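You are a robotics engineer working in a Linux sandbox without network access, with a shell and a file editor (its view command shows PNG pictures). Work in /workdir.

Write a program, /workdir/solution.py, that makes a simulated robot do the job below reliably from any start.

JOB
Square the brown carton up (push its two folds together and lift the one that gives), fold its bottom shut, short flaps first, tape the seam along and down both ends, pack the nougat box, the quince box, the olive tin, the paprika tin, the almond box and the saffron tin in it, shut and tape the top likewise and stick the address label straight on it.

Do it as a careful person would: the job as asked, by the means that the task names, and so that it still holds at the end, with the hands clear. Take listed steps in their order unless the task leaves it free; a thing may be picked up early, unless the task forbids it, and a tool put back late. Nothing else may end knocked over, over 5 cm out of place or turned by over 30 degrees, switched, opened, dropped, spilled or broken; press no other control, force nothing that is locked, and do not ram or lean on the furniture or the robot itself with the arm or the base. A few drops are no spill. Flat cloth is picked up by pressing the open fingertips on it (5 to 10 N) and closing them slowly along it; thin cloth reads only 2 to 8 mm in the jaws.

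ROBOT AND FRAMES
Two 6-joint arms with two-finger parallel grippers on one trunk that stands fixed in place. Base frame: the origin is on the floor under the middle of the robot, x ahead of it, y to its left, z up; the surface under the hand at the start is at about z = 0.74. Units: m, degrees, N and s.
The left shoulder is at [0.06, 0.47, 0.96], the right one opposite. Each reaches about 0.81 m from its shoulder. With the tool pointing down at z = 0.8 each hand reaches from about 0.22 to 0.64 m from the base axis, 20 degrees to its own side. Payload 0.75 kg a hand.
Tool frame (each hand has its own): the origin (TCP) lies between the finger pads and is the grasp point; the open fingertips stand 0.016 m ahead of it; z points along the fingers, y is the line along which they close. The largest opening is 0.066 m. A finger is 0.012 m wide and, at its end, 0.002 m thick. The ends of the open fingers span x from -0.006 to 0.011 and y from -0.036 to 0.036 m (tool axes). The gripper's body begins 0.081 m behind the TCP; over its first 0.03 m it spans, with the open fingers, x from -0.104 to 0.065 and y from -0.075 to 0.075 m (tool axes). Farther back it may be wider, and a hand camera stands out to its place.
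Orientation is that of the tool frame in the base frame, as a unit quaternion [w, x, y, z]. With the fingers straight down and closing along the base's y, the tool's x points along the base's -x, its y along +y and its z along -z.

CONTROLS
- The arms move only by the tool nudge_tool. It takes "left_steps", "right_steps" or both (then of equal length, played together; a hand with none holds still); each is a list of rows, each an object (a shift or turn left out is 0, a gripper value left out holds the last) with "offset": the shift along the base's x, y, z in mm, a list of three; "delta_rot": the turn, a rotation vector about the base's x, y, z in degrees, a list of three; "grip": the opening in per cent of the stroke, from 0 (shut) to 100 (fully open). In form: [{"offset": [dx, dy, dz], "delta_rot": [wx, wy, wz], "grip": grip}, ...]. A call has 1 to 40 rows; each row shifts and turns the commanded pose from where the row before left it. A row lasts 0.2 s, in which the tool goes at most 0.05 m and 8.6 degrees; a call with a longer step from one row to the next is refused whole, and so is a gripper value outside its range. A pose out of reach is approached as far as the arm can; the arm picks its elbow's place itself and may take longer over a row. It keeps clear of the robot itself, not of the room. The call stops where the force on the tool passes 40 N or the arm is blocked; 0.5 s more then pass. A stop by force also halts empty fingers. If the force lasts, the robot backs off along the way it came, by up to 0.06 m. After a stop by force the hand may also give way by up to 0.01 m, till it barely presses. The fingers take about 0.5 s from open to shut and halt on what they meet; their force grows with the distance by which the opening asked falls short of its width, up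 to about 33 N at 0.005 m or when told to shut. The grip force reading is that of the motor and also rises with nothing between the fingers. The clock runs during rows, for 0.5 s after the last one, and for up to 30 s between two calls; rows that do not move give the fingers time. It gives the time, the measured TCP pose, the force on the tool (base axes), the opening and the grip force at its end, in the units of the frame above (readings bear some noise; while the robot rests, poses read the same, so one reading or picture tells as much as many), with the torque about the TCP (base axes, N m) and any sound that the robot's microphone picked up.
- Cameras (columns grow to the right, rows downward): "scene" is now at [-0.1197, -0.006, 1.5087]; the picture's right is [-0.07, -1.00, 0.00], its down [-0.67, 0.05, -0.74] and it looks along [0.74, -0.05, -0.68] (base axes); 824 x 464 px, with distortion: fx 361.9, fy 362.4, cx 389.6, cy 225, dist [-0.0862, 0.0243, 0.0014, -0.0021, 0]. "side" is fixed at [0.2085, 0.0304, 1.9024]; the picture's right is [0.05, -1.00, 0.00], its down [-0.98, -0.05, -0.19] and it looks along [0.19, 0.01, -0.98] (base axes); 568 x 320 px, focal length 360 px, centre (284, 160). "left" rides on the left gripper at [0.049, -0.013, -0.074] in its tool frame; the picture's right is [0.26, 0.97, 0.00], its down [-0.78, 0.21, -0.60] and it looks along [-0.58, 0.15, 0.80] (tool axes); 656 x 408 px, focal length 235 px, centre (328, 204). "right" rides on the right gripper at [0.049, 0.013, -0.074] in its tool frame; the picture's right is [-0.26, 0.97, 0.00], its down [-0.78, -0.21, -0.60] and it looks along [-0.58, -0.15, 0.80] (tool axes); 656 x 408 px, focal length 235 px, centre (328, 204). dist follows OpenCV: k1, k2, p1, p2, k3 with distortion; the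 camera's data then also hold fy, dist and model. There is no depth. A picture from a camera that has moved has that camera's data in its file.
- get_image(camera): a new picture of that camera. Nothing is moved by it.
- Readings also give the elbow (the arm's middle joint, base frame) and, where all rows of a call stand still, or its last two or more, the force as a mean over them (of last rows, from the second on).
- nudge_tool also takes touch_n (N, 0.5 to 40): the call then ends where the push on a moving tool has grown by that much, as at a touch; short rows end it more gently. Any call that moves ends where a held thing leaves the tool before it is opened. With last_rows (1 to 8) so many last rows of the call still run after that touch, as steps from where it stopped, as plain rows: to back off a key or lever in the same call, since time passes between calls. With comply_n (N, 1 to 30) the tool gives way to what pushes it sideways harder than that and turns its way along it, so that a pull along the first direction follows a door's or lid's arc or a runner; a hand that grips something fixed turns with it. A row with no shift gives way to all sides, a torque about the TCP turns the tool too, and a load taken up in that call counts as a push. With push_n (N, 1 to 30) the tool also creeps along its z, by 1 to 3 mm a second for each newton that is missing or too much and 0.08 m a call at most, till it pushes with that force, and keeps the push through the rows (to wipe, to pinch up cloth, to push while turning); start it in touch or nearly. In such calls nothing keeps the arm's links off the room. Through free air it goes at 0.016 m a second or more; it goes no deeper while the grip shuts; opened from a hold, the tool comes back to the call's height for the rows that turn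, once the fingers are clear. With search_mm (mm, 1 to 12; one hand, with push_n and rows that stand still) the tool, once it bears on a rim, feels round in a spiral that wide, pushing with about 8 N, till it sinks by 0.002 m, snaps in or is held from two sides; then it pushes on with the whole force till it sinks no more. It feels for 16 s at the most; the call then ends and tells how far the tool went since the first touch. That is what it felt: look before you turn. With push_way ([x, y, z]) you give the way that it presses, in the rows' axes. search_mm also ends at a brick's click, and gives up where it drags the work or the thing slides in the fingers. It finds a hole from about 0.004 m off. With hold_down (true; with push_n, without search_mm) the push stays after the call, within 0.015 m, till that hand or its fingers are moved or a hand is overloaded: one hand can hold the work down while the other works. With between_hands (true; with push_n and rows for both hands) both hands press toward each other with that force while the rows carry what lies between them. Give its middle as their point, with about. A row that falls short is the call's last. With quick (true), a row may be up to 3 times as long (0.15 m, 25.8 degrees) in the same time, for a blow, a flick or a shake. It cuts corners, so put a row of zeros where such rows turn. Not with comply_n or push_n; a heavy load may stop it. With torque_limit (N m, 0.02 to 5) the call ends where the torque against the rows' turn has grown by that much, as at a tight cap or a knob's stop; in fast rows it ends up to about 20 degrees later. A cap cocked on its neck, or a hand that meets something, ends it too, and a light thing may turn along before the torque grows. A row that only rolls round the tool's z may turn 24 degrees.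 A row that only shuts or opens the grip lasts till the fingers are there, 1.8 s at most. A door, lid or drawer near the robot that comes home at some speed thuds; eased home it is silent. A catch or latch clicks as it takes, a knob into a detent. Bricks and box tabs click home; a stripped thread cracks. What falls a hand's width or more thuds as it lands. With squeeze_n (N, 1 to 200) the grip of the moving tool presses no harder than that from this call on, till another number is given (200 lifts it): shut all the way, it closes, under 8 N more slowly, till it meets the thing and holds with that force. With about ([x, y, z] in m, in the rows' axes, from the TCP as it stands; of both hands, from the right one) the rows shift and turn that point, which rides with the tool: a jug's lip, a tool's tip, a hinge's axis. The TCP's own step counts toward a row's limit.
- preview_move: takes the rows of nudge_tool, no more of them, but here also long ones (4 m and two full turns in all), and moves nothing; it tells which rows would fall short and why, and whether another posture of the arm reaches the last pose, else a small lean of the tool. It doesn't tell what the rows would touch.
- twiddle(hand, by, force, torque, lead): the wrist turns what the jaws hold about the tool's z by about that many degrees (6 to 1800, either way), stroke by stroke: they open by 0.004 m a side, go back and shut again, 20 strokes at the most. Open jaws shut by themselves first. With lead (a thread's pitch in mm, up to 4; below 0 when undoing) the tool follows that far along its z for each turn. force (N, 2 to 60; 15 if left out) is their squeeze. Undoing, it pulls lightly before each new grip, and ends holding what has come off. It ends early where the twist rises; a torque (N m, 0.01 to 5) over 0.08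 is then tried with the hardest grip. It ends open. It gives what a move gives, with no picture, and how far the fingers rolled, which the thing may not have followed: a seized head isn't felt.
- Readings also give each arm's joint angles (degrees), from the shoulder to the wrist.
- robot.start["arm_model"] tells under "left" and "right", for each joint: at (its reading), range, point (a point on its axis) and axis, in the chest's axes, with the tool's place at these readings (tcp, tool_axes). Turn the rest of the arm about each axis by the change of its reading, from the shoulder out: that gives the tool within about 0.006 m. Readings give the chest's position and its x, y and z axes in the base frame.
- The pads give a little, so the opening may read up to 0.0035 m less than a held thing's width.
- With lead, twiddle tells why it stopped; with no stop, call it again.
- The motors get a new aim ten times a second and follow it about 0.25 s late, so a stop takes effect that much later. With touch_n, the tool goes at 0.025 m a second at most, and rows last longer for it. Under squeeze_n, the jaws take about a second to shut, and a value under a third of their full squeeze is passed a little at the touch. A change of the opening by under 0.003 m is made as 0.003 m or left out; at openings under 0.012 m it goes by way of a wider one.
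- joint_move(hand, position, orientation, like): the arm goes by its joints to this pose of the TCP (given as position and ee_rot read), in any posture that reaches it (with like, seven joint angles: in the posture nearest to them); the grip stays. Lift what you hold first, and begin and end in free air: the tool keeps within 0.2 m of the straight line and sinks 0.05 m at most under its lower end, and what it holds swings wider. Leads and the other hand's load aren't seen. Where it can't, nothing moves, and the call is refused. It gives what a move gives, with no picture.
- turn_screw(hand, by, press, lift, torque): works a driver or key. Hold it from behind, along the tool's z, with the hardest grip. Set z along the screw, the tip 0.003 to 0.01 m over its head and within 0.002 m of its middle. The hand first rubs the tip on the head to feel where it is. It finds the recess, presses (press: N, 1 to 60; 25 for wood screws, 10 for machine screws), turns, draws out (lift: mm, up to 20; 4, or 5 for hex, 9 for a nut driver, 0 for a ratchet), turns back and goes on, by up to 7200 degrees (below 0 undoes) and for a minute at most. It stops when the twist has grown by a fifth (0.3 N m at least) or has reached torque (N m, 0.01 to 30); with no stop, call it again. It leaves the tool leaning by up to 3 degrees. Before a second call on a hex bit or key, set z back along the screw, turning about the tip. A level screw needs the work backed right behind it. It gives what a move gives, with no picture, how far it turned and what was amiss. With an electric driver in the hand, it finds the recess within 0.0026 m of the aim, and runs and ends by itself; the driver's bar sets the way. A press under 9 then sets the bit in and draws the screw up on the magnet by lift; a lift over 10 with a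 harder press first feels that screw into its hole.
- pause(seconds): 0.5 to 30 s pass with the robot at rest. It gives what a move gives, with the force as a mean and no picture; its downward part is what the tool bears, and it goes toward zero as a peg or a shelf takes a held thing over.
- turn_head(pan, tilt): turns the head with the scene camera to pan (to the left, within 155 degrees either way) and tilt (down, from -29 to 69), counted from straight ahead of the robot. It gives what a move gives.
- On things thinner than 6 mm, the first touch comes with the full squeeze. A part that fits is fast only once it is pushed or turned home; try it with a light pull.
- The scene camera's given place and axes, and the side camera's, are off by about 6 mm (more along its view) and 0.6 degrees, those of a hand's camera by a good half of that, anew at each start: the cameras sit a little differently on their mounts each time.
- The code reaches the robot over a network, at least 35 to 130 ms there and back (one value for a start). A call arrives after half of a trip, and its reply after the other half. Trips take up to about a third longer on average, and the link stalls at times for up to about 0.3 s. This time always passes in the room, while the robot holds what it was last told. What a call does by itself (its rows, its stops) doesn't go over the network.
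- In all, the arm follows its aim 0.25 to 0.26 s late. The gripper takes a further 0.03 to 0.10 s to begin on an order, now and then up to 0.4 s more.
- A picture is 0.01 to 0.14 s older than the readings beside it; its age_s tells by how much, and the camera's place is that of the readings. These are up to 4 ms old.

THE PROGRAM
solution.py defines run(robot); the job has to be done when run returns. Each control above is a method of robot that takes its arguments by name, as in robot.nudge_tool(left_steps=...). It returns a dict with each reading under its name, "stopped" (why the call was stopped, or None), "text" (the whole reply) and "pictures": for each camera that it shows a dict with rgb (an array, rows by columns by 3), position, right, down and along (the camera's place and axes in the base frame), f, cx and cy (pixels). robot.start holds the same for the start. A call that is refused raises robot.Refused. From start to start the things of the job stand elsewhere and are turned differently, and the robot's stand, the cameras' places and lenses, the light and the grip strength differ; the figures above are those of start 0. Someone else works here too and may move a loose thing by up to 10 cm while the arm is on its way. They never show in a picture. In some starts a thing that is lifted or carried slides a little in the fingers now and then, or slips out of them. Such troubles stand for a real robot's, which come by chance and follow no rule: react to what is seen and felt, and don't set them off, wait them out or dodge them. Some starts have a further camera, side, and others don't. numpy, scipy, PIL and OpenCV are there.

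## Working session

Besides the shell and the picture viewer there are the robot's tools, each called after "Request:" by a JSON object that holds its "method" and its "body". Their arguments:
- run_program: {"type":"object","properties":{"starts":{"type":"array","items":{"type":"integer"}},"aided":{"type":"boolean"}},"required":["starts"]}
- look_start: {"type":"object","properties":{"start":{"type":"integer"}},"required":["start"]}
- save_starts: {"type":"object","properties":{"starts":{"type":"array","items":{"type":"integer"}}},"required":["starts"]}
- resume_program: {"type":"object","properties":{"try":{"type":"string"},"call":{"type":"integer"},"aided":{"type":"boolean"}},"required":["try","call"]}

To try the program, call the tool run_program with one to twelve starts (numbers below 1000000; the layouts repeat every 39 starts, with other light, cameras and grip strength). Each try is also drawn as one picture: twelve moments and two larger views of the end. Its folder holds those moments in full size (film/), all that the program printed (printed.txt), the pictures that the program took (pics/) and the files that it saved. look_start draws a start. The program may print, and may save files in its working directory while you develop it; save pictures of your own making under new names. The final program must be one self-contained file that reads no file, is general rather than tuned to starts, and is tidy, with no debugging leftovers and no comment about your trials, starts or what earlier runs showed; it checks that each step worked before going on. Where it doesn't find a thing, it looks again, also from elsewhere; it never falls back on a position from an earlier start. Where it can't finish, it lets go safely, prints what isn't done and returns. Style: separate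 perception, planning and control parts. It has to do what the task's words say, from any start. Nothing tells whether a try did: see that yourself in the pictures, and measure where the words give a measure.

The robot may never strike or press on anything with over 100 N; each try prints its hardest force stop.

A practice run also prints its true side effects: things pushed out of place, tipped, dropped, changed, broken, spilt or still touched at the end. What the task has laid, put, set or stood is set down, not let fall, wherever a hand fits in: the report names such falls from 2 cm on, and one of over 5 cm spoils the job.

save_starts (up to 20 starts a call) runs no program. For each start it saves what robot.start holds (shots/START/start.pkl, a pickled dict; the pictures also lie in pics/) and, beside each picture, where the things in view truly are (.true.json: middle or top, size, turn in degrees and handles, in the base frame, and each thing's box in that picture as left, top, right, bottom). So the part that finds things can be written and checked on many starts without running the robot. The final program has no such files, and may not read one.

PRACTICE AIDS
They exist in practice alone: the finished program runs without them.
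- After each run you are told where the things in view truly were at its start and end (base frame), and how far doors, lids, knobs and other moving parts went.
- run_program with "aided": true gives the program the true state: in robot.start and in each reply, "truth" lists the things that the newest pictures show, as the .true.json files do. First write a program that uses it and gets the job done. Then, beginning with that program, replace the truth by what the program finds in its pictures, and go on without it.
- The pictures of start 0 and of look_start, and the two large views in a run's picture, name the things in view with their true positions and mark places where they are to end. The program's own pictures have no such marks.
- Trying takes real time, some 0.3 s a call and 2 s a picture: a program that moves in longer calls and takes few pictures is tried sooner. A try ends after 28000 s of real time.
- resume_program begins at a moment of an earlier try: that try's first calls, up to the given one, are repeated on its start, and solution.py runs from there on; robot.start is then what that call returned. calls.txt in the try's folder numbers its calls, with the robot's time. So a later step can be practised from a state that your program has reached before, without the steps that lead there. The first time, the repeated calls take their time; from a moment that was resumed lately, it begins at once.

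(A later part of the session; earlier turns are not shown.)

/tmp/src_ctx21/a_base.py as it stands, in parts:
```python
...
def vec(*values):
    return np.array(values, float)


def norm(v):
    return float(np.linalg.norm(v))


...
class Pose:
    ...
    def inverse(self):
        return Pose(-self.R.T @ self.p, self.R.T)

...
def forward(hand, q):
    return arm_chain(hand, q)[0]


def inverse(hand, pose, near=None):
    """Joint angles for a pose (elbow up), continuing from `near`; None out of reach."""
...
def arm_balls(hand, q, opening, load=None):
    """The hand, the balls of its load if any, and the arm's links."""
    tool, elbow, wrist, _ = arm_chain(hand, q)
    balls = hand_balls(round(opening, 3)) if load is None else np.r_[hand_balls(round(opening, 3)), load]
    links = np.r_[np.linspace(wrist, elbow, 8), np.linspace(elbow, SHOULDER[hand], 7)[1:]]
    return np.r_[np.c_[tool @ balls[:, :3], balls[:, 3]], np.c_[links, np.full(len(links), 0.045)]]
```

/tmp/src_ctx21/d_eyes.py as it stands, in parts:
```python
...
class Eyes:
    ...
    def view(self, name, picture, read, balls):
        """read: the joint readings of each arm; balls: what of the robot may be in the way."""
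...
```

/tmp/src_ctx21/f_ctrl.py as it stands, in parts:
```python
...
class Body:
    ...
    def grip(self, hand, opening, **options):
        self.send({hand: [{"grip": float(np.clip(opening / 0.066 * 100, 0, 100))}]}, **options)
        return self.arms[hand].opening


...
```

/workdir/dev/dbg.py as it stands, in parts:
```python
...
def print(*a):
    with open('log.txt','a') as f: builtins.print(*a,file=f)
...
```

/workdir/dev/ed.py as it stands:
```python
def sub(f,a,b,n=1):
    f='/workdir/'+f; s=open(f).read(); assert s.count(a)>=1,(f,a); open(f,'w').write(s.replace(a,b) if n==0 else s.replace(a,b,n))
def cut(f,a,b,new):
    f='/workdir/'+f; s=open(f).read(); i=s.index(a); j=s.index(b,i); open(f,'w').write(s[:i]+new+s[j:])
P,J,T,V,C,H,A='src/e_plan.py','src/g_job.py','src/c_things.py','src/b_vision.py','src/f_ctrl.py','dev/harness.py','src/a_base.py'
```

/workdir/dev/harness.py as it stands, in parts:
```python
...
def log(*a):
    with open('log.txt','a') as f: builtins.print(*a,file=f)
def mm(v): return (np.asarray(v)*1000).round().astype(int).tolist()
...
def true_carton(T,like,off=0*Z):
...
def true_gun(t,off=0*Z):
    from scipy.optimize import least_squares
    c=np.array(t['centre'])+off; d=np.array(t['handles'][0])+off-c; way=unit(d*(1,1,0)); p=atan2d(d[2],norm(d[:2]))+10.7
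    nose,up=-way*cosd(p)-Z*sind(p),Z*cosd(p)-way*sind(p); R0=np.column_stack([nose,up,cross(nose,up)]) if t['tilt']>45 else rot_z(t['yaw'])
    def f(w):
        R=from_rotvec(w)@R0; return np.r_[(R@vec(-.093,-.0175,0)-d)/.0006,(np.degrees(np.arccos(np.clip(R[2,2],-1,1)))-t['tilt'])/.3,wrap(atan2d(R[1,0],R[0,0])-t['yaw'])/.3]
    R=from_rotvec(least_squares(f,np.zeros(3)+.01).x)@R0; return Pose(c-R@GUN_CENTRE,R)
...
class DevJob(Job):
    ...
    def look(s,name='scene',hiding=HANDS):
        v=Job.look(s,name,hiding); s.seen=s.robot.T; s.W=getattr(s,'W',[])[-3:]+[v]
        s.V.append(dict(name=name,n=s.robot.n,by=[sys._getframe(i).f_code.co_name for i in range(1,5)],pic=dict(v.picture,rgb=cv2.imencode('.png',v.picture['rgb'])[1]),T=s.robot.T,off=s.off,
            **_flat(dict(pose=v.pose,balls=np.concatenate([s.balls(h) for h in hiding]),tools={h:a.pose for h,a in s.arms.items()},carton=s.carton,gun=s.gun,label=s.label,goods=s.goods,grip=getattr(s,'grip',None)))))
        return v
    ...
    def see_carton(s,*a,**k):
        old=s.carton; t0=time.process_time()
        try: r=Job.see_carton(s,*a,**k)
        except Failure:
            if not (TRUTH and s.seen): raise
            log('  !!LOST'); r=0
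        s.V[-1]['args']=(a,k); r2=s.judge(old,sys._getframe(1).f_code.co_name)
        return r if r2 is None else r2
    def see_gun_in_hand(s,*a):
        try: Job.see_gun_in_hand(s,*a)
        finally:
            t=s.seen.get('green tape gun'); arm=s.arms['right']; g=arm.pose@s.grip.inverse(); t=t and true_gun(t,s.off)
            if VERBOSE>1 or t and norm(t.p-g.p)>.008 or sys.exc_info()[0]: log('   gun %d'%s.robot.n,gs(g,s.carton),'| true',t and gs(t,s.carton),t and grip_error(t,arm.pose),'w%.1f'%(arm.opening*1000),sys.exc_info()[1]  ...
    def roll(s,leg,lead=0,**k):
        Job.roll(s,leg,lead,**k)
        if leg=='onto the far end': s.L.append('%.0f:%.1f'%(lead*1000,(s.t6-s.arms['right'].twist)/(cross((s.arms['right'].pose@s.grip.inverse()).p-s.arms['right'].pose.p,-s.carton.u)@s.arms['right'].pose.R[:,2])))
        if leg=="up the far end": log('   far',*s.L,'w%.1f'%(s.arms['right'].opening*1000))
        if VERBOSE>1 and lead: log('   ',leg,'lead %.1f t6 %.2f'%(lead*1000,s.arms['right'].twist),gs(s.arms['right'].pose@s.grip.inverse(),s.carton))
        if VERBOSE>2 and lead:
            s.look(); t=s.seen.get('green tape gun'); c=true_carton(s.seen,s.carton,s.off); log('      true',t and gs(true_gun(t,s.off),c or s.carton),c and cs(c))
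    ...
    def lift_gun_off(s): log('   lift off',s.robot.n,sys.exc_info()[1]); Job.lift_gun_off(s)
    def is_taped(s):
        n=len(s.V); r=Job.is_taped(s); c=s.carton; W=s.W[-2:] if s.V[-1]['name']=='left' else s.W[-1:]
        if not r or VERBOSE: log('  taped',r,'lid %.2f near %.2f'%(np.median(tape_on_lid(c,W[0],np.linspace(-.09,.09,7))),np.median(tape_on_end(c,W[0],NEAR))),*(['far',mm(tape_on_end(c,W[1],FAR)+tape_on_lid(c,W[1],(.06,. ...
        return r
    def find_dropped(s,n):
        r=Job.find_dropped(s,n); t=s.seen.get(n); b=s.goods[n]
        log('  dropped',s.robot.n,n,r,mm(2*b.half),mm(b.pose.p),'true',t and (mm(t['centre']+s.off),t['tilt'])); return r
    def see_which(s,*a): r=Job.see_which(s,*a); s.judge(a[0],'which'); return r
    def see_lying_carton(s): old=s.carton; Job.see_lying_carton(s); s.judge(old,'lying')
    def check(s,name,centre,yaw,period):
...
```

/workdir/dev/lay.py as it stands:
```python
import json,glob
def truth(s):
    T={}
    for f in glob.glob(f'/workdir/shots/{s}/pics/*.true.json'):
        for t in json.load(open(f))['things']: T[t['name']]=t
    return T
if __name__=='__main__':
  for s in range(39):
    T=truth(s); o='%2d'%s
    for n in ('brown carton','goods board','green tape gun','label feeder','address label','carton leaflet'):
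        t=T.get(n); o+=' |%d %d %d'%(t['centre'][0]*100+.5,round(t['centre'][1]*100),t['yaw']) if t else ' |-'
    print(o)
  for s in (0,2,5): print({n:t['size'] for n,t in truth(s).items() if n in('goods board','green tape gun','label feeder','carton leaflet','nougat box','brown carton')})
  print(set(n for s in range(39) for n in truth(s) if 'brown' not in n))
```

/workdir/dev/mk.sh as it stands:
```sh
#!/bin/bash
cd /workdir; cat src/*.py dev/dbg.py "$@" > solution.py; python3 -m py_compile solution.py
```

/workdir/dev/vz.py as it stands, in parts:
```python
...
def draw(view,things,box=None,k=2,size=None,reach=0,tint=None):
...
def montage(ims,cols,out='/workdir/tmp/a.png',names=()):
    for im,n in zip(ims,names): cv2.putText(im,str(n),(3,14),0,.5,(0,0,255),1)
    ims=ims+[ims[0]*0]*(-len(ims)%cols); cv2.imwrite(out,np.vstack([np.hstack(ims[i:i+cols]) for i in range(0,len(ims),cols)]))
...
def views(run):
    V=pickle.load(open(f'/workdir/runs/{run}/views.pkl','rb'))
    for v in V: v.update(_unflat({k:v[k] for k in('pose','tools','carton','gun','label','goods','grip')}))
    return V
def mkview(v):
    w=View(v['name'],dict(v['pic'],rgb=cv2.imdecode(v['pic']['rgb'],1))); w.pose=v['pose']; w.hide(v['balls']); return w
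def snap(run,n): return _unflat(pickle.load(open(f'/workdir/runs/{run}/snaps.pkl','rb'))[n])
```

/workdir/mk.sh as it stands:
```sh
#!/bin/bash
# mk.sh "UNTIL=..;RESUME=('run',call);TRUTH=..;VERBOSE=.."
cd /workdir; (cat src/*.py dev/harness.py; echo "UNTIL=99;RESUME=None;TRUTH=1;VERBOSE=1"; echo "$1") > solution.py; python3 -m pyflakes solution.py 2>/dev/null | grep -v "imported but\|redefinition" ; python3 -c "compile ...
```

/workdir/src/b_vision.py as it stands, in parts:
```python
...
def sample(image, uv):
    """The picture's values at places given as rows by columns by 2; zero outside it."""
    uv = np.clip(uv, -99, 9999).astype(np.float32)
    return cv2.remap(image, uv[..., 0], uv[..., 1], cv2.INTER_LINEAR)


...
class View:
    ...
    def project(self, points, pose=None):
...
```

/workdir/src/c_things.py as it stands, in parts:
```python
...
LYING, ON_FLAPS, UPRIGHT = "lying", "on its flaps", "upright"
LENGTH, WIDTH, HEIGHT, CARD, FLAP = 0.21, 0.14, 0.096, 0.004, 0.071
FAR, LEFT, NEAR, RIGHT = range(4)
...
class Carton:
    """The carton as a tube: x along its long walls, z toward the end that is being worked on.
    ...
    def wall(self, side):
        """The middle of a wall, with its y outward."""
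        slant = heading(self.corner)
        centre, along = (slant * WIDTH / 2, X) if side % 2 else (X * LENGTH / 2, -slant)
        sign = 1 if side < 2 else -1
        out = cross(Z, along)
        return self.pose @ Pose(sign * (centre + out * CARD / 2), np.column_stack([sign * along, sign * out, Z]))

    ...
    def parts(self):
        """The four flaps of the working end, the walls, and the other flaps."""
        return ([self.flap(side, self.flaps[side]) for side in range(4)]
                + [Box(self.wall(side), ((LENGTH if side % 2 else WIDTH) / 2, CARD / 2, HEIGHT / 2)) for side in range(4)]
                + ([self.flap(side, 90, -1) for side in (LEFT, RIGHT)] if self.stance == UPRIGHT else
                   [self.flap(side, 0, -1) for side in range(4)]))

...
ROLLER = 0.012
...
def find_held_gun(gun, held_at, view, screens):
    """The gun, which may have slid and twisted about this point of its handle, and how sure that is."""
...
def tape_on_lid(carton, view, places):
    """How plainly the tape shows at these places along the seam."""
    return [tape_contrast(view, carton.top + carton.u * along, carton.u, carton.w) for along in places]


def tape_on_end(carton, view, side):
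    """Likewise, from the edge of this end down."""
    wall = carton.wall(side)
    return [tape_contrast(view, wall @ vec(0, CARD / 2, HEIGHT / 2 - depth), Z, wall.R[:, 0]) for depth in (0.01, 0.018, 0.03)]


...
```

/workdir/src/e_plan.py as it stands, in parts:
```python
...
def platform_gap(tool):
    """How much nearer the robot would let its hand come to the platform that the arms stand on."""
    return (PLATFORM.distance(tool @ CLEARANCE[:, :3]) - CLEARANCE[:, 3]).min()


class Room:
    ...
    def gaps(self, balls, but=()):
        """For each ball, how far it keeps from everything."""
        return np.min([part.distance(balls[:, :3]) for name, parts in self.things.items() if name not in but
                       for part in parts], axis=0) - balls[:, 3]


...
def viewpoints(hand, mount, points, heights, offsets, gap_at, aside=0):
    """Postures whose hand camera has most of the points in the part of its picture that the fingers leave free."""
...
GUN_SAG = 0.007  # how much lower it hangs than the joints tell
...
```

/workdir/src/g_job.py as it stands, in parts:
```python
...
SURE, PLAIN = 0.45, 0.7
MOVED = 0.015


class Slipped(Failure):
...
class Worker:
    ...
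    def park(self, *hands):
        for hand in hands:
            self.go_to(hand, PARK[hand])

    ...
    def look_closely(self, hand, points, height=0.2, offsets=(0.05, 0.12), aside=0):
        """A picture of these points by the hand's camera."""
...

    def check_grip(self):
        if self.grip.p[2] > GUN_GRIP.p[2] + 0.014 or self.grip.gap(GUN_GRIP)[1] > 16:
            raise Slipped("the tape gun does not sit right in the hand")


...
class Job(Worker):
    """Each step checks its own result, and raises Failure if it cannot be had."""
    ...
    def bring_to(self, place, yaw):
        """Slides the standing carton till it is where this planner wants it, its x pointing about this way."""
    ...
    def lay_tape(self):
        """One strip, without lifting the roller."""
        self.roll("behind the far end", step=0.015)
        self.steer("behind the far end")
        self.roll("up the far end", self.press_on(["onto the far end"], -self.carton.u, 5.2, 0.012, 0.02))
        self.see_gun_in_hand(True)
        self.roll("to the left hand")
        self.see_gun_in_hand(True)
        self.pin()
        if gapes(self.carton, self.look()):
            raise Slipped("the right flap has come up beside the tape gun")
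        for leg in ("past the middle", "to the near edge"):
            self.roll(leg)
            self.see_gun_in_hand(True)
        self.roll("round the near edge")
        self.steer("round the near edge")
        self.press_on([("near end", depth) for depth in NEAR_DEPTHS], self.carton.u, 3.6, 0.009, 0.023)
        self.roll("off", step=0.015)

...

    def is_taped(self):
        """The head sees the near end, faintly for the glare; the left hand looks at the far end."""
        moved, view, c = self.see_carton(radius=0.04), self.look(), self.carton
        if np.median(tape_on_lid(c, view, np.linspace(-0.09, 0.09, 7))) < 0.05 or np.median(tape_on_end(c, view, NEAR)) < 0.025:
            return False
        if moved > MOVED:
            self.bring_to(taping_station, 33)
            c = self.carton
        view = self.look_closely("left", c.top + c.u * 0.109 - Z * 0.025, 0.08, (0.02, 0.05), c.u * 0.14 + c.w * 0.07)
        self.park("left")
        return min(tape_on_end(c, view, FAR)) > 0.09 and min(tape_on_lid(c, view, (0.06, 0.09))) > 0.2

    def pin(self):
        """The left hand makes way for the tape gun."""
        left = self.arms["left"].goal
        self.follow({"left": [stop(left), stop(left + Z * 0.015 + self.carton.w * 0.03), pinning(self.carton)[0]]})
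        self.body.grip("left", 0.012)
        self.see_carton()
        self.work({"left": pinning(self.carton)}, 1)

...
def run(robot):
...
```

View /workdir/tmp/a.png

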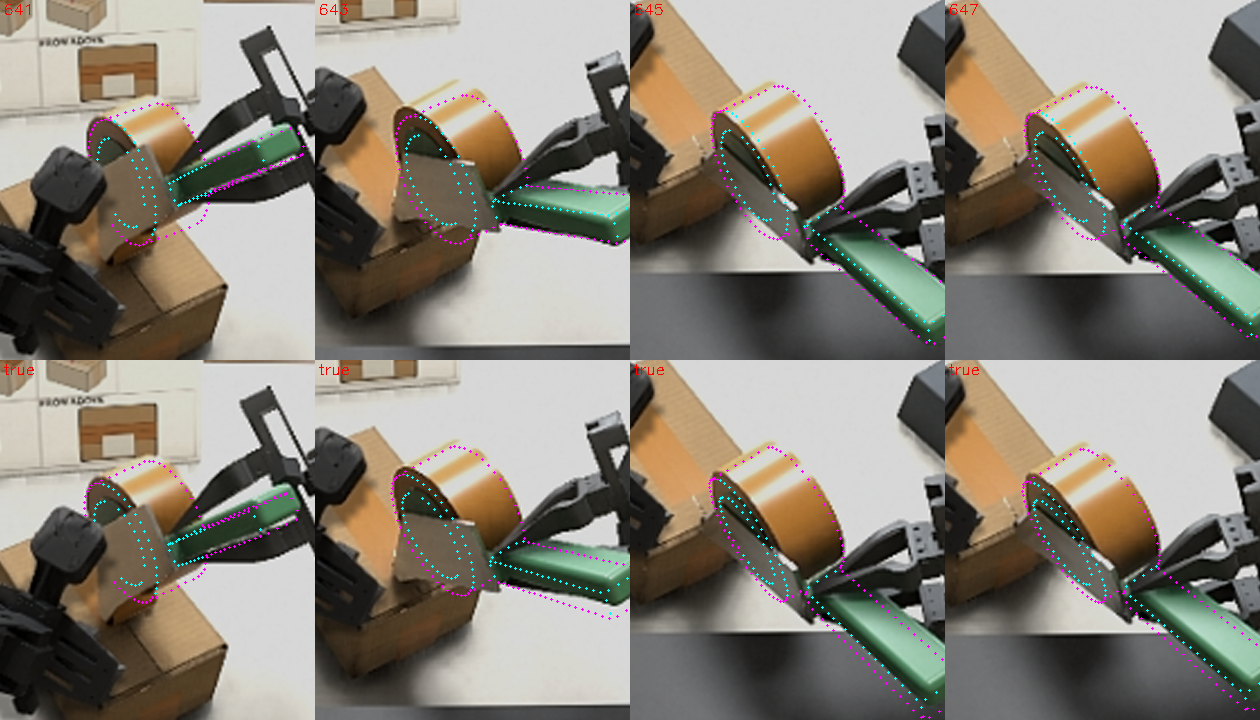

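```bash
cd /workdir && export PYTHONPATH=dev:tmp:$PYTHONPATH OMP_NUM_THREADS=1 && cat > tmp/g10.py <<'E'
from vz import *
import glob,os
from multiprocessing import Pool
def num(g,c): d=g.p-c.top; return np.array([-d@c.u*1000,d@c.w*1000,d[2]*1000,np.degrees(np.arcsin(g.R[2,2]))])
def one(run):
    V=views(run); o=[]
    for i,v in enumerate(V[:-1]):
        if v['by'][0]=='see_gun_in_hand' and 'green tape gun' in v['T']:
            tool=v['tools']['right']; c=v['carton']; tc=true_carton(v['T'],c,v['off']) or c
            g0=tool@v['grip'].inverse(); g1=tool@V[i+1]['grip'].inverse(); t=true_gun(v['T']['green tape gun'],v['off']); gn=tool@(GUN_GRIP-X*GUN_SAG).inverse()
            o.append((run,v['n'],num(g0,c),num(g1,c),num(t,tc),num(gn,c)))
    return o
if __name__=='__main__':
    runs=[os.path.basename(d) for d in sorted(glob.glob('/workdir/runs/*')) if os.path.basename(d)[:3] in('112','113','118')]
    R=sum(Pool().map(one,runs),[]); pickle.dump(R,open('tmp/g10.pkl','wb'))
    for lo,hi,zlo,zhi in ((-200,-115,10,99),(-200,-115,-99,10),(-115,-70,-99,99),(-70,-10,-99,99),(-10,60,-99,99),(60,108,-99,99),(108,200,-99,99)):
        S=[r for r in R if lo<r[2][0]<=hi and zlo<r[2][2]<=zhi]; T=np.array([r[4] for r in S])
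        print('al',lo,hi,len(S),'true sd %.1f±%.1f roll %.1f±%.1f'%(T[:,1].mean(),T[:,1].std(),T[:,3].mean(),T[:,3].std()))
        for k,nm in ((5,'nominal'),(2,'prior'),(3,'post')):
            E=np.array([r[k]-r[4] for r in S]); print('    ',nm,*['%s %.1f±%.1f(%d)'%(n,e.mean(),e.std(),np.abs(e).max()) for n,e in zip(('al','sd','up','roll'),E.T)])
E
python3 tmp/g10.py; sed -n '/^def held_gun_parts/,/^def find_held/p' src/c_things.py
```

```text
al -200 -115 155 true sd -3.5±7.1 roll 0.9±1.8
     nominal al 0.3±3.7(8) sd 6.1±8.8(31) up -2.8±4.1(10) roll -1.7±2.3(5)
     prior al 0.1±3.2(8) sd 3.3±6.8(30) up -1.0±3.8(9) roll -0.9±1.8(5)
     post al -0.0±2.4(7) sd 1.2±1.9(6) up 1.3±2.1(8) roll -0.3±0.6(1)
al -200 -115 85 true sd -2.6±2.1 roll 0.4±0.5
     nominal al 1.1±4.7(10) sd 6.4±8.7(31) up -2.4±3.7(9) roll -2.0±2.3(6)
     prior al -0.3±2.4(7) sd 1.5±2.0(7) up 1.3±2.5(7) roll -0.2±0.5(1)
     post al -1.5±2.5(8) sd 1.1±2.0(7) up 0.9±1.9(6) roll -0.4±0.4(1)
al -115 -70 76 true sd 3.1±5.9 roll -1.1±1.9
     nominal al 4.7±3.0(12) sd 1.8±12.0(33) up -2.9±3.6(8) roll -0.5±3.4(10)
     prior al 2.1±3.0(9) sd -2.8±5.9(32) up 0.8±1.7(4) roll 0.7±1.9(10)
     post al -1.1±2.6(5) sd 1.4±1.9(6) up -0.2±1.0(4) roll -0.5±0.5(1)
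al -70 -10 76 true sd -0.8±2.5 roll 0.2±0.5
     nominal al 4.8±3.1(12) sd 2.1±11.9(34) up -2.6±3.4(8) roll -0.6±3.4(10)
     prior al -1.1±2.6(7) sd 1.8±2.0(6) up -0.3±1.1(4) roll -0.6±0.5(1)
     post al -0.1±3.3(7) sd 2.6±2.6(11) up 0.2±1.0(5) roll -0.9±0.5(2)
al -10 60 76 true sd -2.5±2.8 roll 0.9±0.6
     nominal al 5.2±2.7(10) sd 3.2±12.2(32) up -3.6±3.6(10) roll -0.5±3.3(9)
     prior al 0.8±3.1(8) sd 3.7±2.6(9) up -0.0±1.0(4) roll -1.4±0.6(2)
     post al 0.2±5.3(14) sd 2.5±4.4(13) up -0.3±0.6(3) roll -1.2±1.3(5)
al 60 108 76 true sd -2.2±4.3 roll 1.1±1.4
     nominal al 4.5±2.5(11) sd 3.4±12.0(33) up -4.7±4.0(12) roll -0.4±2.9(8)
     prior al 0.4±5.5(14) sd 2.7±4.2(14) up -0.5±1.4(4) roll -1.6±1.4(6)
     post al 0.9±4.4(16) sd 1.4±4.5(15) up -0.5±0.8(4) roll -1.5±2.1(8)
al 108 200 109 true sd -2.8±5.2 roll 2.1±2.9
     nominal al 2.6±2.7(10) sd 5.7±13.7(47) up -4.3±4.8(16) roll -0.6±2.9(10)
     prior al -0.0±4.2(16) sd 2.9±6.9(34) up -0.1±2.7(11) roll -2.1±2.9(12)
     post al -0.0±2.9(9) sd 1.0±4.4(15) up -0.6±2.2(6) roll -1.2±2.4(9)
def held_gun_parts(pose):
    """From aside, the side plate, the roller and the tape that leads to it show too."""
    return gun_parts(pose) + [Sheet(pose - pose.R[:, 2] * 0.028, GUN_PLATE), Cylinder(pose, ROLLER, 0.025),
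                              Box(pose @ Pose(vec(-0.034, 0.037, 0), rot_z(-63.6)), (0.05, 0, 0.025))]


def find_held_gun(gun, held_at, view, screens):
```

```bash
cd /workdir && export PYTHONPATH=dev:tmp:$PYTHONPATH OMP_NUM_THREADS=1 && cat > tmp/s7.py <<'E'
from vz import *
import glob,os
from multiprocessing import Pool
def steps(view, middle, along, across):
    grid = np.stack(np.meshgrid(np.linspace(-0.004, 0.004, 4), np.linspace(-0.007, 0.007, 7)), -1) @ np.array([along, across])
    sh = [np.log(np.median(sample(view.rgb, view.project(middle + across * aside + grid)), (0, 1)) + 0.02) for aside in (-0.046, -0.009, 0.009, 0.046)]
    st=(sh[1]+sh[2]-sh[0]-sh[3])/2
    return norm(st-st.mean()),st.mean()
A=np.linspace(-.096,.096,13)
def one(run):
    V=views(run); o=[]
    for i,v in enumerate(V):
        if v['by'][0]=='is_taped':
            c=v['carton']; w=mkview(v); wall=c.wall(NEAR)
            lid=np.array([steps(w,c.top+c.u*a,c.u,c.w) for a in A])
            near=np.array([steps(w,wall@vec(0,CARD/2,HEIGHT/2-d),Z,wall.R[:,0]) for d in (.01,.018,.03,.04,.075)])
            o.append((run[1:3]+run[9:],v['n'],c.stance[:2],lid,near))
    return o
if __name__=='__main__':
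    runs=[os.path.basename(d) for d in sorted(glob.glob('/workdir/runs/*')) if os.path.basename(d)[:3] in('109','112','113','118')]
    R=sum(Pool().map(one,runs),[]); pickle.dump(R,open('tmp/s7.pkl','wb')); print(len(R))
    f=lambda x:' '.join('%2d/%-3d'%(100*a,100*b) for a,b in x)
    for r in R:
        if np.hypot(r[3][:,0],r[3][:,1]*1.0).min()<.115: print(*r[:3],'L',f(r[3]))
    for r in R:
        if np.hypot(*r[4][:3].T).min()<.085: print(*r[:3],'N',f(r[4]))
    N=np.array([r[4][4] for r in R if r[2]=='on']); print('null near',np.percentile(N[:,0],[50,90,100]),np.percentile(N[:,1],[0,10,50,90,100]))
E
python3 tmp/s7.py
```

```text
91
09166 215 on L  4/17   4/12   7/7   11/2   15/-1  19/-4  23/-7  26/-9  30/-11 33/-14 36/-16 38/-17 41/-18
09166 485 up L  5/19   4/13   7/7   11/3   16/-1  20/-4  24/-9  28/-12 31/-14 35/-16 38/-18 40/-20 44/-22
09167 217 on L  8/17   4/12   1/8    4/3    9/0   14/-2  19/-6  23/-9  26/-10 30/-13 33/-15 36/-17 38/-18
09167 483 up L  5/15   2/10   4/5   10/1   15/-2  20/-6  25/-10 29/-13 32/-15 34/-17 37/-18 39/-20 42/-22
09168 238 on L  5/18   4/14   5/10   9/4   13/0   17/-2  21/-5  25/-9  28/-10 32/-14 35/-16 37/-16 40/-17
09168 512 up L  8/24   6/19   5/12   7/7   11/3   16/-1  21/-6  25/-10 29/-13 33/-15 36/-17 38/-19 41/-20
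09173 205 on L  2/9    5/6    9/2   13/-1  17/-5  21/-6  24/-9  28/-11 31/-13 34/-15 37/-18 39/-18 42/-18
09173 527 up L  5/19   3/14   5/8    9/4   14/0   18/-3  23/-8  27/-12 31/-14 34/-16 37/-18 39/-19 42/-21
09174 222 on L  5/19   3/15   4/9    8/5   12/1   16/-2  20/-5  24/-8  27/-9  30/-12 33/-15 35/-15 37/-15
09174 561 up L  6/22   4/17   4/11   7/6   12/1   16/-1  20/-6  25/-9  28/-11 30/-13 32/-15 34/-17 38/-19
09177 188 on L  5/17   4/12   6/7   10/2   15/-1  18/-3  23/-7  26/-9  30/-11 34/-15 38/-18 40/-18 44/-19
09177 459 up L  7/21   5/16   5/10   8/5   13/0   18/-3  23/-7  27/-11 31/-14 35/-17 38/-18 40/-20 44/-21
12152 242 on L  7/2    9/0   13/-3  17/-6  20/-8  23/-9  25/-11 27/-12 29/-12 30/-14 31/-15 31/-14 34/-14
12152 522 up L  3/13   2/9    6/4   10/1   14/-1  18/-5  20/-8  24/-10 26/-12 29/-12 31/-15 33/-16 36/-16
12170 203 on L  9/23   6/19   3/14   4/9    7/5   11/1   15/-1  19/-4  23/-6  27/-10 30/-13 32/-13 36/-13
12170 491 up L 11/90  11/81  10/80  10/79  13/43  25/41  20/38   2/5   10/-1   7/82   3/68   2/49   2/18 
12170 585 up L  8/23   4/17   4/11   7/7   12/2   17/-2  21/-7  25/-10 28/-13 31/-14 34/-16 36/-18 39/-19
12171 230 on L  8/5   10/1   14/-1  18/-5  22/-7  25/-9  28/-11 30/-13 32/-13 35/-16 36/-17 38/-17 40/-17
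12171 526 up L  4/18   3/13   5/8    8/5   13/1   18/-2  22/-7  26/-10 29/-12 32/-14 35/-16 38/-18 40/-20
12172 348 on L  6/11   2/3    1/0    6/-3  11/-6  15/-7  18/-9  22/-12 25/-13 27/-15 31/-18 32/-18 33/-17
12178 209 on L  5/6    9/2   13/-1  17/-4  20/-8  24/-9  26/-10 29/-12 31/-13 34/-15 35/-17 36/-16 38/-16
12178 499 up L  8/5   11/2   15/-1  19/-5  23/-7  26/-9  29/-13 33/-15 35/-17 37/-17 39/-19 40/-20 44/-23
12180 228 on L 10/26   7/21   5/15   4/9    8/5   12/1   18/-2  21/-5  25/-8  29/-11 34/-15 37/-16 41/-17
12180 498 up L 11/29   8/23   5/16   5/11   9/6   13/1   18/-3  23/-7  27/-11 31/-13 35/-16 38/-19 42/-21
12183 217 on L  8/17   4/11   1/7    8/1   12/-1  17/-3  21/-6  24/-8  28/-10 30/-13 31/-15 33/-14 35/-15
12183 480 up L  8/20   4/14   4/9    8/5   13/0   18/-3  22/-8  25/-10 28/-12 30/-13 32/-14 33/-16 36/-16
12184 207 on L  3/10   6/6   11/1   15/-2  19/-5  22/-6  26/-8  28/-10 30/-11 31/-13 31/-14 31/-12 32/-11
12184 510 up L  6/9    9/5   14/0   18/-2  21/-5  24/-8  26/-10 28/-11 29/-12 30/-13 31/-13 32/-14 35/-16
13172 283 on L  2/5    1/1    4/-1   9/-4  13/-6  16/-8  20/-10 23/-12 25/-13 28/-16 30/-17 32/-17 34/-18
13172 399 on L  5/7    2/3    2/0    7/-3  11/-6  15/-8  19/-10 22/-12 25/-13 27/-15 29/-16 32/-17 33/-18
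13172 478 on L  5/8    2/3    2/0    7/-3  12/-6  15/-8  19/-10 22/-12 25/-13 28/-15 30/-17 32/-17 34/-18
13172 568 on L  5/8    2/3    3/0    7/-3  11/-6  16/-8  19/-9  22/-12 25/-13 28/-15 30/-17 32/-17 34/-18
13172 914 up L  4/12   0/6    4/1   10/-2  15/-5  21/-8  25/-12 30/-14 32/-16 35/-18 37/-20 39/-21 42/-22
13172 999 up L  3/10   0/5    6/0   10/-2  15/-5  20/-8  25/-11 28/-14 32/-16 35/-19 37/-19 39/-20 42/-22
13195 673 up L  4/13   6/9   10/3   14/0   17/-1  19/-3  21/-6  23/-8  25/-9  25/-9  26/-10 26/-11 30/-13
13196 212 on L  2/14   4/7    8/3   12/0   17/-3  20/-5  24/-8  27/-10 28/-10 29/-12 29/-13 30/-12 30/-12
13196 517 up L  5/21   3/15   6/7    9/4   15/-1  18/-3  22/-7  24/-10 26/-11 28/-13 29/-14 30/-14 32/-15
13197 583 up L  7/7   11/2   15/-1  20/-4  24/-7  27/-10 31/-14 33/-16 36/-18 39/-19 40/-20 41/-21 45/-23
13199 196 on L  5/12   7/8   10/1   16/-2  19/-5  23/-8  25/-7  27/-9  29/-10 29/-11 30/-13 30/-12 31/-11
13199 510 up L  7/20   5/15   5/9    9/5   12/2   17/-1  19/-5  24/-8  26/-10 27/-11 29/-11 29/-11 33/-14
13227 207 on L  6/20   4/15   4/9    8/4   13/0   17/-2  21/-5  26/-9  29/-11 33/-14 36/-17 39/-17 43/-19
13227 474 up L  4/17   4/12   7/6   12/3   17/-1  22/-5  26/-10 30/-13 33/-16 37/-18 39/-20  1/0    0/0  
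13228 241 on L  4/14   1/9    5/3   11/0   16/-4  21/-7  25/-9  28/-12 31/-13 33/-15 35/-17 36/-16 37/-16
13228 528 up L  2/12   6/6   11/0   16/-2  21/-6  25/-9  28/-13 31/-15 35/-17 37/-18 38/-19 39/-20 41/-21
13229 298 on L  8/6   12/1   16/-2  20/-6  24/-9  27/-10 30/-11 32/-13 34/-13 35/-15 36/-17 36/-16 38/-15
13229 588 up L  4/17   5/12   8/6   13/2   17/-1  21/-5  25/-9  28/-12 30/-13 32/-14 33/-15 34/-16 35/-16
13231 304 on L  4/9    7/4   12/0   17/-4  21/-7  24/-8  28/-11 31/-13 34/-14 36/-16 38/-18 39/-18 42/-18
13231 608 up L  3/13   5/9   10/3   15/0   19/-4  24/-7  28/-11 31/-14 34/-16 36/-16 39/-19 40/-20 44/-22
13233 276 on L  5/9    7/5   11/1   15/-2  18/-5  22/-7  24/-8  28/-10 31/-12 32/-14 33/-16 35/-14 37/-15
13233 551 up L  4/19   3/13   5/9    9/4   13/0   18/-2  23/-8  26/-10 28/-12 30/-13 32/-14 35/-16 38/-16
18312 274 on L  5/10   8/5   12/0   17/-3  20/-5  24/-7  27/-9  30/-12 32/-12 34/-14 34/-15 36/-15 37/-15
18316 323 on L  5/15   2/9    5/4    9/0   14/-3  19/-5  22/-7  26/-10 29/-12 32/-15 36/-18 36/-17 38/-16
18316 620 up L 10/22   7/18   2/10   5/6   10/2   15/-1  19/-5  24/-9  27/-12 30/-13 32/-15 36/-18 40/-19
18321 214 on L  3/11   5/7    8/3   12/0   15/-2  18/-4  22/-6  25/-9  28/-10 31/-14 33/-15 36/-16 38/-15
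18321 502 up L  8/23   5/17   3/12   6/8   10/3   14/0   19/-5  24/-9  26/-11 29/-12 32/-15 34/-16 38/-17
18323 270 on L  6/17   3/13   4/8    8/3   12/0   17/-3  22/-5  25/-8  29/-10 33/-14 36/-17 39/-18 43/-19
18323 558 up L  8/22   5/18   4/12   6/7   10/3   15/0   19/-5  23/-8  27/-11 31/-13 34/-16 37/-17 42/-20
18327 282 on L  5/4    8/2   12/-1  16/-4  20/-7  23/-8  26/-10 29/-12 31/-13 34/-15 35/-16 37/-17 38/-17
18328 232 on L  9/3   12/0   15/-2  18/-5  22/-8  24/-9  27/-10 29/-12 31/-12 33/-15 35/-17 36/-17 39/-17
18328 512 up L  4/10   6/7   10/3   13/0   17/-3  21/-6  23/-8  27/-11 29/-12 31/-14 33/-15 35/-17 39/-19
18341 293 on L  8/-1  11/-4  16/-7  20/-10 23/-11 26/-13 28/-13 30/-14 31/-14 32/-15 32/-16 32/-15 32/-14
18341 379 on L  8/-1  11/-4  16/-7  20/-10 24/-12 26/-12 28/-13 30/-14 31/-14 32/-16 32/-16 31/-15 32/-14
18341 672 up L  0/-1   0/0   14/-2  18/-3  21/-6  24/-8  27/-11 29/-13 31/-15 33/-15 35/-16 36/-17 39/-19
18344 207 on L  2/9    6/5   10/0   14/-1  18/-5  21/-7  24/-9  27/-10 30/-11 32/-14 33/-15 34/-14 37/-16
18344 485 up L  5/19   3/15   4/9    7/5   12/1   16/-2  20/-6  24/-8  27/-11 30/-13 32/-15 34/-16 37/-17
18347 557 up L  4/11   6/8    9/4   13/0   17/-3  20/-6  24/-9  27/-11 29/-14 32/-14 34/-17 36/-18 40/-20
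12170 491 up N  8/-4   5/-3   7/-4  24/-11 35/-6 
18341 293 on N  8/20   2/4    1/1    0/0    0/2  
18341 672 up N  2/0    5/6    6/12   6/13   6/12 
null near [0.  0.  0.1] [-0.  -0.   0.   0.   0.1]
```

```bash
cd /workdir && export PYTHONPATH=dev:tmp:$PYTHONPATH OMP_NUM_THREADS=1 && cat > tmp/v9.py <<'E'
from vz import *
s=snap('118_start335',160); room=s['room']; eyes=s['eyes']
def n(c,aside,h,hand='left'):
    room.things['carton']=c.parts()
    def gap(P):
        b=np.concatenate([arm_balls(hand,q,.012) for q in P]); return room.gaps(b).min()
    Q=viewpoints(hand,eyes.mounts[hand],(c.top-c.u*.109-Z*.025)[None],(h,h+.05),(.02,.05),gap,c.u*aside[0]+c.w*aside[1])
    return '%d/%d'%(len(Q),sum(platform_gap(forward(hand,q))>.005 for q in Q))
for st in (ON_FLAPS,UPRIGHT):
  for x in ((.37,-.06,28),(.37,-.09,28),(.355,-.09,33),(.355,-.135,39),(.4,0,22)):
    c=Carton(*x,90,st,(90,)*4); print(st,x,[n(c,a,h) for a,h in(((-.14,.07),.08),((-.12,.09),.12),((-.1,.12),.12),((-.1,.12),.16))],[n(c,a,h,'right') for a,h in(((-.12,-.09),.12),)])
E
python3 tmp/v9.py
```

```text
on its flaps (0.37, -0.06, 28) ['89/89', '143/143', '206/206', '201/201'] ['208/208']
on its flaps (0.37, -0.09, 28) ['66/66', '108/108', '173/173', '165/165'] ['222/222']
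on its flaps (0.355, -0.09, 33) ['36/36', '77/77', '132/132', '131/131'] ['234/234']
on its flaps (0.355, -0.135, 39) ['1/1', '12/12', '48/48', '42/42'] ['251/251']
on its flaps (0.4, 0, 22) ['193/193', '244/244', '245/245', '263/263'] ['185/185']
upright (0.37, -0.06, 28) ['51/50', '124/124', '178/178', '216/216'] ['137/137']
upright (0.37, -0.09, 28) ['38/37', '93/93', '149/149', '181/181'] ['151/151']
upright (0.355, -0.09, 33) ['18/18', '63/63', '113/113', '145/145'] ['166/166']
upright (0.355, -0.135, 39) ['2/2', '12/12', '46/46', '56/56'] ['195/195']
upright (0.4, 0, 22) ['107/107', '200/200', '196/196', '244/244'] ['128/128']
```

```bash
cd /workdir && export PYTHONPATH=dev:tmp:$PYTHONPATH OMP_NUM_THREADS=1 && python3 - <<'E'
from ed import *
cut(J,'    def is_taped(self):','    def pin(self)','''    def is_taped(self):
        """Glare hides a part of the strip from the head, so a hand looks at each half."""
        moved = self.see_carton(radius=0.04)
        if np.median(tape_on_lid(self.carton, self.look(), np.linspace(-0.09, 0.09, 7))) < 0.05:
            return False
        if moved > MOVED:
            self.bring_to(taping_station, 33)
        return self.half_is_taped("right", NEAR, -1, 0.12) and self.half_is_taped("left", FAR, 1, 0.08)

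    def half_is_taped(self, hand, side, way, height):
        c = self.carton
        view = self.look_closely(hand, c.top + c.u * way * 0.109 - Z * 0.025, height, (0.02, 0.05), (c.u * 0.14 + c.w * 0.07) * way)
        self.park(hand)
        return min(tape_on_end(c, view, side)) > 0.08 and min(tape_on_lid(c, view, np.linspace(0, 0.096, 7) * way)) > 0.12

''')
cut(J,'    def see_gun_in_hand','    def check_grip','''    def see_gun_in_hand(self, on_lid=False, least=0):
        """Notes how the gun sits in the jaws now, if its roller has moved by more than least."""
        tool = self.arms["right"].pose
        expected = tool @ self.grip.inverse()
        gun, score = find_held_gun(expected, self.grip.p, self.look(hiding=("left",)), self.carton.parts())
        if score > 0.5 and norm(gun.p - expected.p) > least:
            gap = gun.p[2] - self.carton.top[2] - ROLLER
            self.grip = (gun - Z * min(gap, 0.004) * on_lid).inverse() @ tool
        self.check_grip()

''')
sub(J,'''        self.roll("to the left hand")
        self.see_gun_in_hand(True)
''','''        self.roll("to the left hand")
        self.see_gun_in_hand(True, END_ON)
''')
sub(J,'''            self.roll(leg)
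            self.see_gun_in_hand(True)
''','''            self.roll(leg)
            self.see_gun_in_hand(True, END_ON)
''')
sub(J,'MOVED = 0.015\n','MOVED = 0.015\nEND_ON = 0.018  # the least slip of the tape gun that shows while its handle points at the head\n')
cut(H,'    def is_taped(s):','    def find_dropped','''    def is_taped(s):
        r=Job.is_taped(s)
        if not r: log('  taped',r,s.robot.n)
        return r
    def half_is_taped(s,hand,side,way,h):
        r=Job.half_is_taped(s,hand,side,way,h); c=s.carton; w=s.W[-1]; e=tape_on_end(c,w,side); l=tape_on_lid(c,w,np.linspace(0,.096,7)*way)
        if not r or VERBOSE or min(e)<.14 or min(l)<.22: log('  half',hand,r,mm(e),mm(l))
        return r
''')
E
./mk.sh "UNTIL=11;RESUME=('118_start341',675);TRUTH=0;VERBOSE=1
def steps(s): return [('x',lambda:(s.see_carton(),s.half_is_taped('right',NEAR,-1,.12),s.half_is_taped('left',FAR,1,.08)))]*10
DevJob.steps=steps"; grep -n "done" dev/harness.py | head -3 | cut -c1-120
```

```text
66:        spy=Spy(robot); s.V=[]; s.snaps={}; s.off=0*Z; s.done=0
155:        if s.done and (bad and (norm(d[:2])>.007 or t['tilt']<45) or VERBOSE) or norm(d[:2])>.02: log('  %s %d'%(nam
170:        while job.done<min(len(steps),UNTIL):
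```

Request:
{"method": "resume_program", "body": {"try": "118_start341", "call": 675, "aided": true}}

```text
start 341: the program ran to its end; ended at 1280 s after 7 calls; force stops 0; side effects: none; picture: runs/119_start341/film.png
truly, at the start (base frame, m): brown carton middle [0.427, 0.145, 0.742], turned -120.0 degrees; nougat box middle [0.623, 0.414, 0.762], turned -105.0 degrees; brown carton inside top [0.391, 0.166, 0.813], turned -120.0 degrees; quince box middle [0.559, 0.485, 0.767], turned -105.0 degrees; olive tin middle [0.532, 0.385, 0.765], turned -105.0 degrees; paprika tin middle [0.484, 0.515, 0.77], turned -105.0 degrees; almond box middle [0.455, 0.405, 0.768], turned -105.0 degrees; saffron tin middle [0.407, 0.477, 0.762], turned -105.0 degrees; address label middle [0.448, -0.465, 0.815], turned -58.0 degrees; brown carton back bottom flap middle [0.285, 0.065, 0.751], turned to 0.0 degrees (shut 90.0, open 0.0); brown carton back wall middle [0.358, 0.023, 0.751], turned to 178.0 degrees (shut 90.0, open 0.0); brown carton back top flap middle [0.431, -0.018, 0.751], turned to 0.0 degrees (shut 90.0, open 0.0); brown carton front bottom flap middle [0.354, 0.186, 0.742], turned to 0.0 degrees (shut 90.0, open 0.0); brown carton left bottom flap middle [0.375, 0.215, 0.748], turned to 0.0 degrees (shut 90.0, open 0.0); brown carton left wall middle [0.445, 0.175, 0.748], turned to 2.0 degrees (shut 90.0, open 0.0); brown carton front top flap middle [0.5, 0.103, 0.742], turned to 0.0 degrees (shut 90.0, open 0.0)
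truly, at the end (base frame, m): brown carton middle [0.345, 0.0, 0.79], turned 28.0 degrees; nougat box middle [0.432, -0.04, 0.759], turned -61.0 degrees; quince box middle [0.393, -0.086, 0.76], turned 118.0 degrees; olive tin middle [0.323, -0.069, 0.762], turned -65.0 degrees; paprika tin middle [0.365, -0.031, 0.763], turned 119.0 degrees; almond box middle [0.395, -0.085, 0.795], turned -62.0 degrees; saffron tin middle [0.365, -0.032, 0.795], turned 118.0 degrees; address label middle [0.448, -0.465, 0.815], turned -58.0 degrees; label feeder middle [0.48, -0.445, 0.777], turned -58.0 degrees; goods board middle [0.526, 0.44, 0.745], turned -105.0 degrees; green tape gun middle [0.436, -0.268, 0.769], turned 0.0 degrees; brown carton left top flap middle [0.315, -0.097, 0.831], turned to 95.0 degrees (shut 90.0, open 0.0); brown carton back top flap middle [0.395, -0.095, 0.838], turned to 90.7 degrees (shut 90.0, open 0.0); brown carton back wall middle [0.412, -0.127, 0.79], turned to 90.2 degrees (shut 90.0, open 0.0)
truly, parts that move: brown carton back bottom flap turns from 90 (shut) to 0 (open) degrees: 0 at the start, -10.2 to 90.6 on the way, 90 at the end; brown carton back wall turns from 90 (shut) to 0 (open) degrees: 178 at the start, 45 to 178 on the way, 90.2 at the end; brown carton back top flap turns from 90 (shut) to 0 (open) degrees: 0 at the start, -126 to 90.8 on the way, 90.7 at the end; brown carton front bottom flap turns from 90 (shut) to 0 (open) degrees: 0 at the start, -0.9 to 90.6 on the way, 90 at the end; brown carton left bottom flap turns from 90 (shut) to 0 (open) degrees: 0 at the start, 0 to 141.4 on the way, 89.7 at the end; brown carton left wall turns from 90 (shut) to 0 (open) degrees: 2 at the start, 2 to 135 on the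 way, 89.8 at the end; brown carton front top flap turns from 90 (shut) to 0 (open) degrees: 0 at the start, -124.2 to 90.8 on the way, 90.7 at the end; brown carton left top flap turns from 90 (shut) to 0 (open) degrees: 0 at the start, 0 to 137.2 on the way, 95 at the end
```

```bash
cd /workdir && export PYTHONPATH=dev:tmp:$PYTHONPATH OMP_NUM_THREADS=1 && grep "half" runs/119_start341/log.txt | head -4; python3 - <<'E'
from vz import *
V=[v for v in views('119_start341') if v['name']!='scene'][:2]
montage([draw(mkview(v),[v['carton'].parts()],box=(0,0,656,408),size=(630,392)) for v in V],2)
E
```

```text
  half right False [1, 16, 55] [708, 714, 709, 699, 592, 10, 9]
  half left True [230, 210, 195] [699, 558, 560, 569, 575, 584, 605]
```

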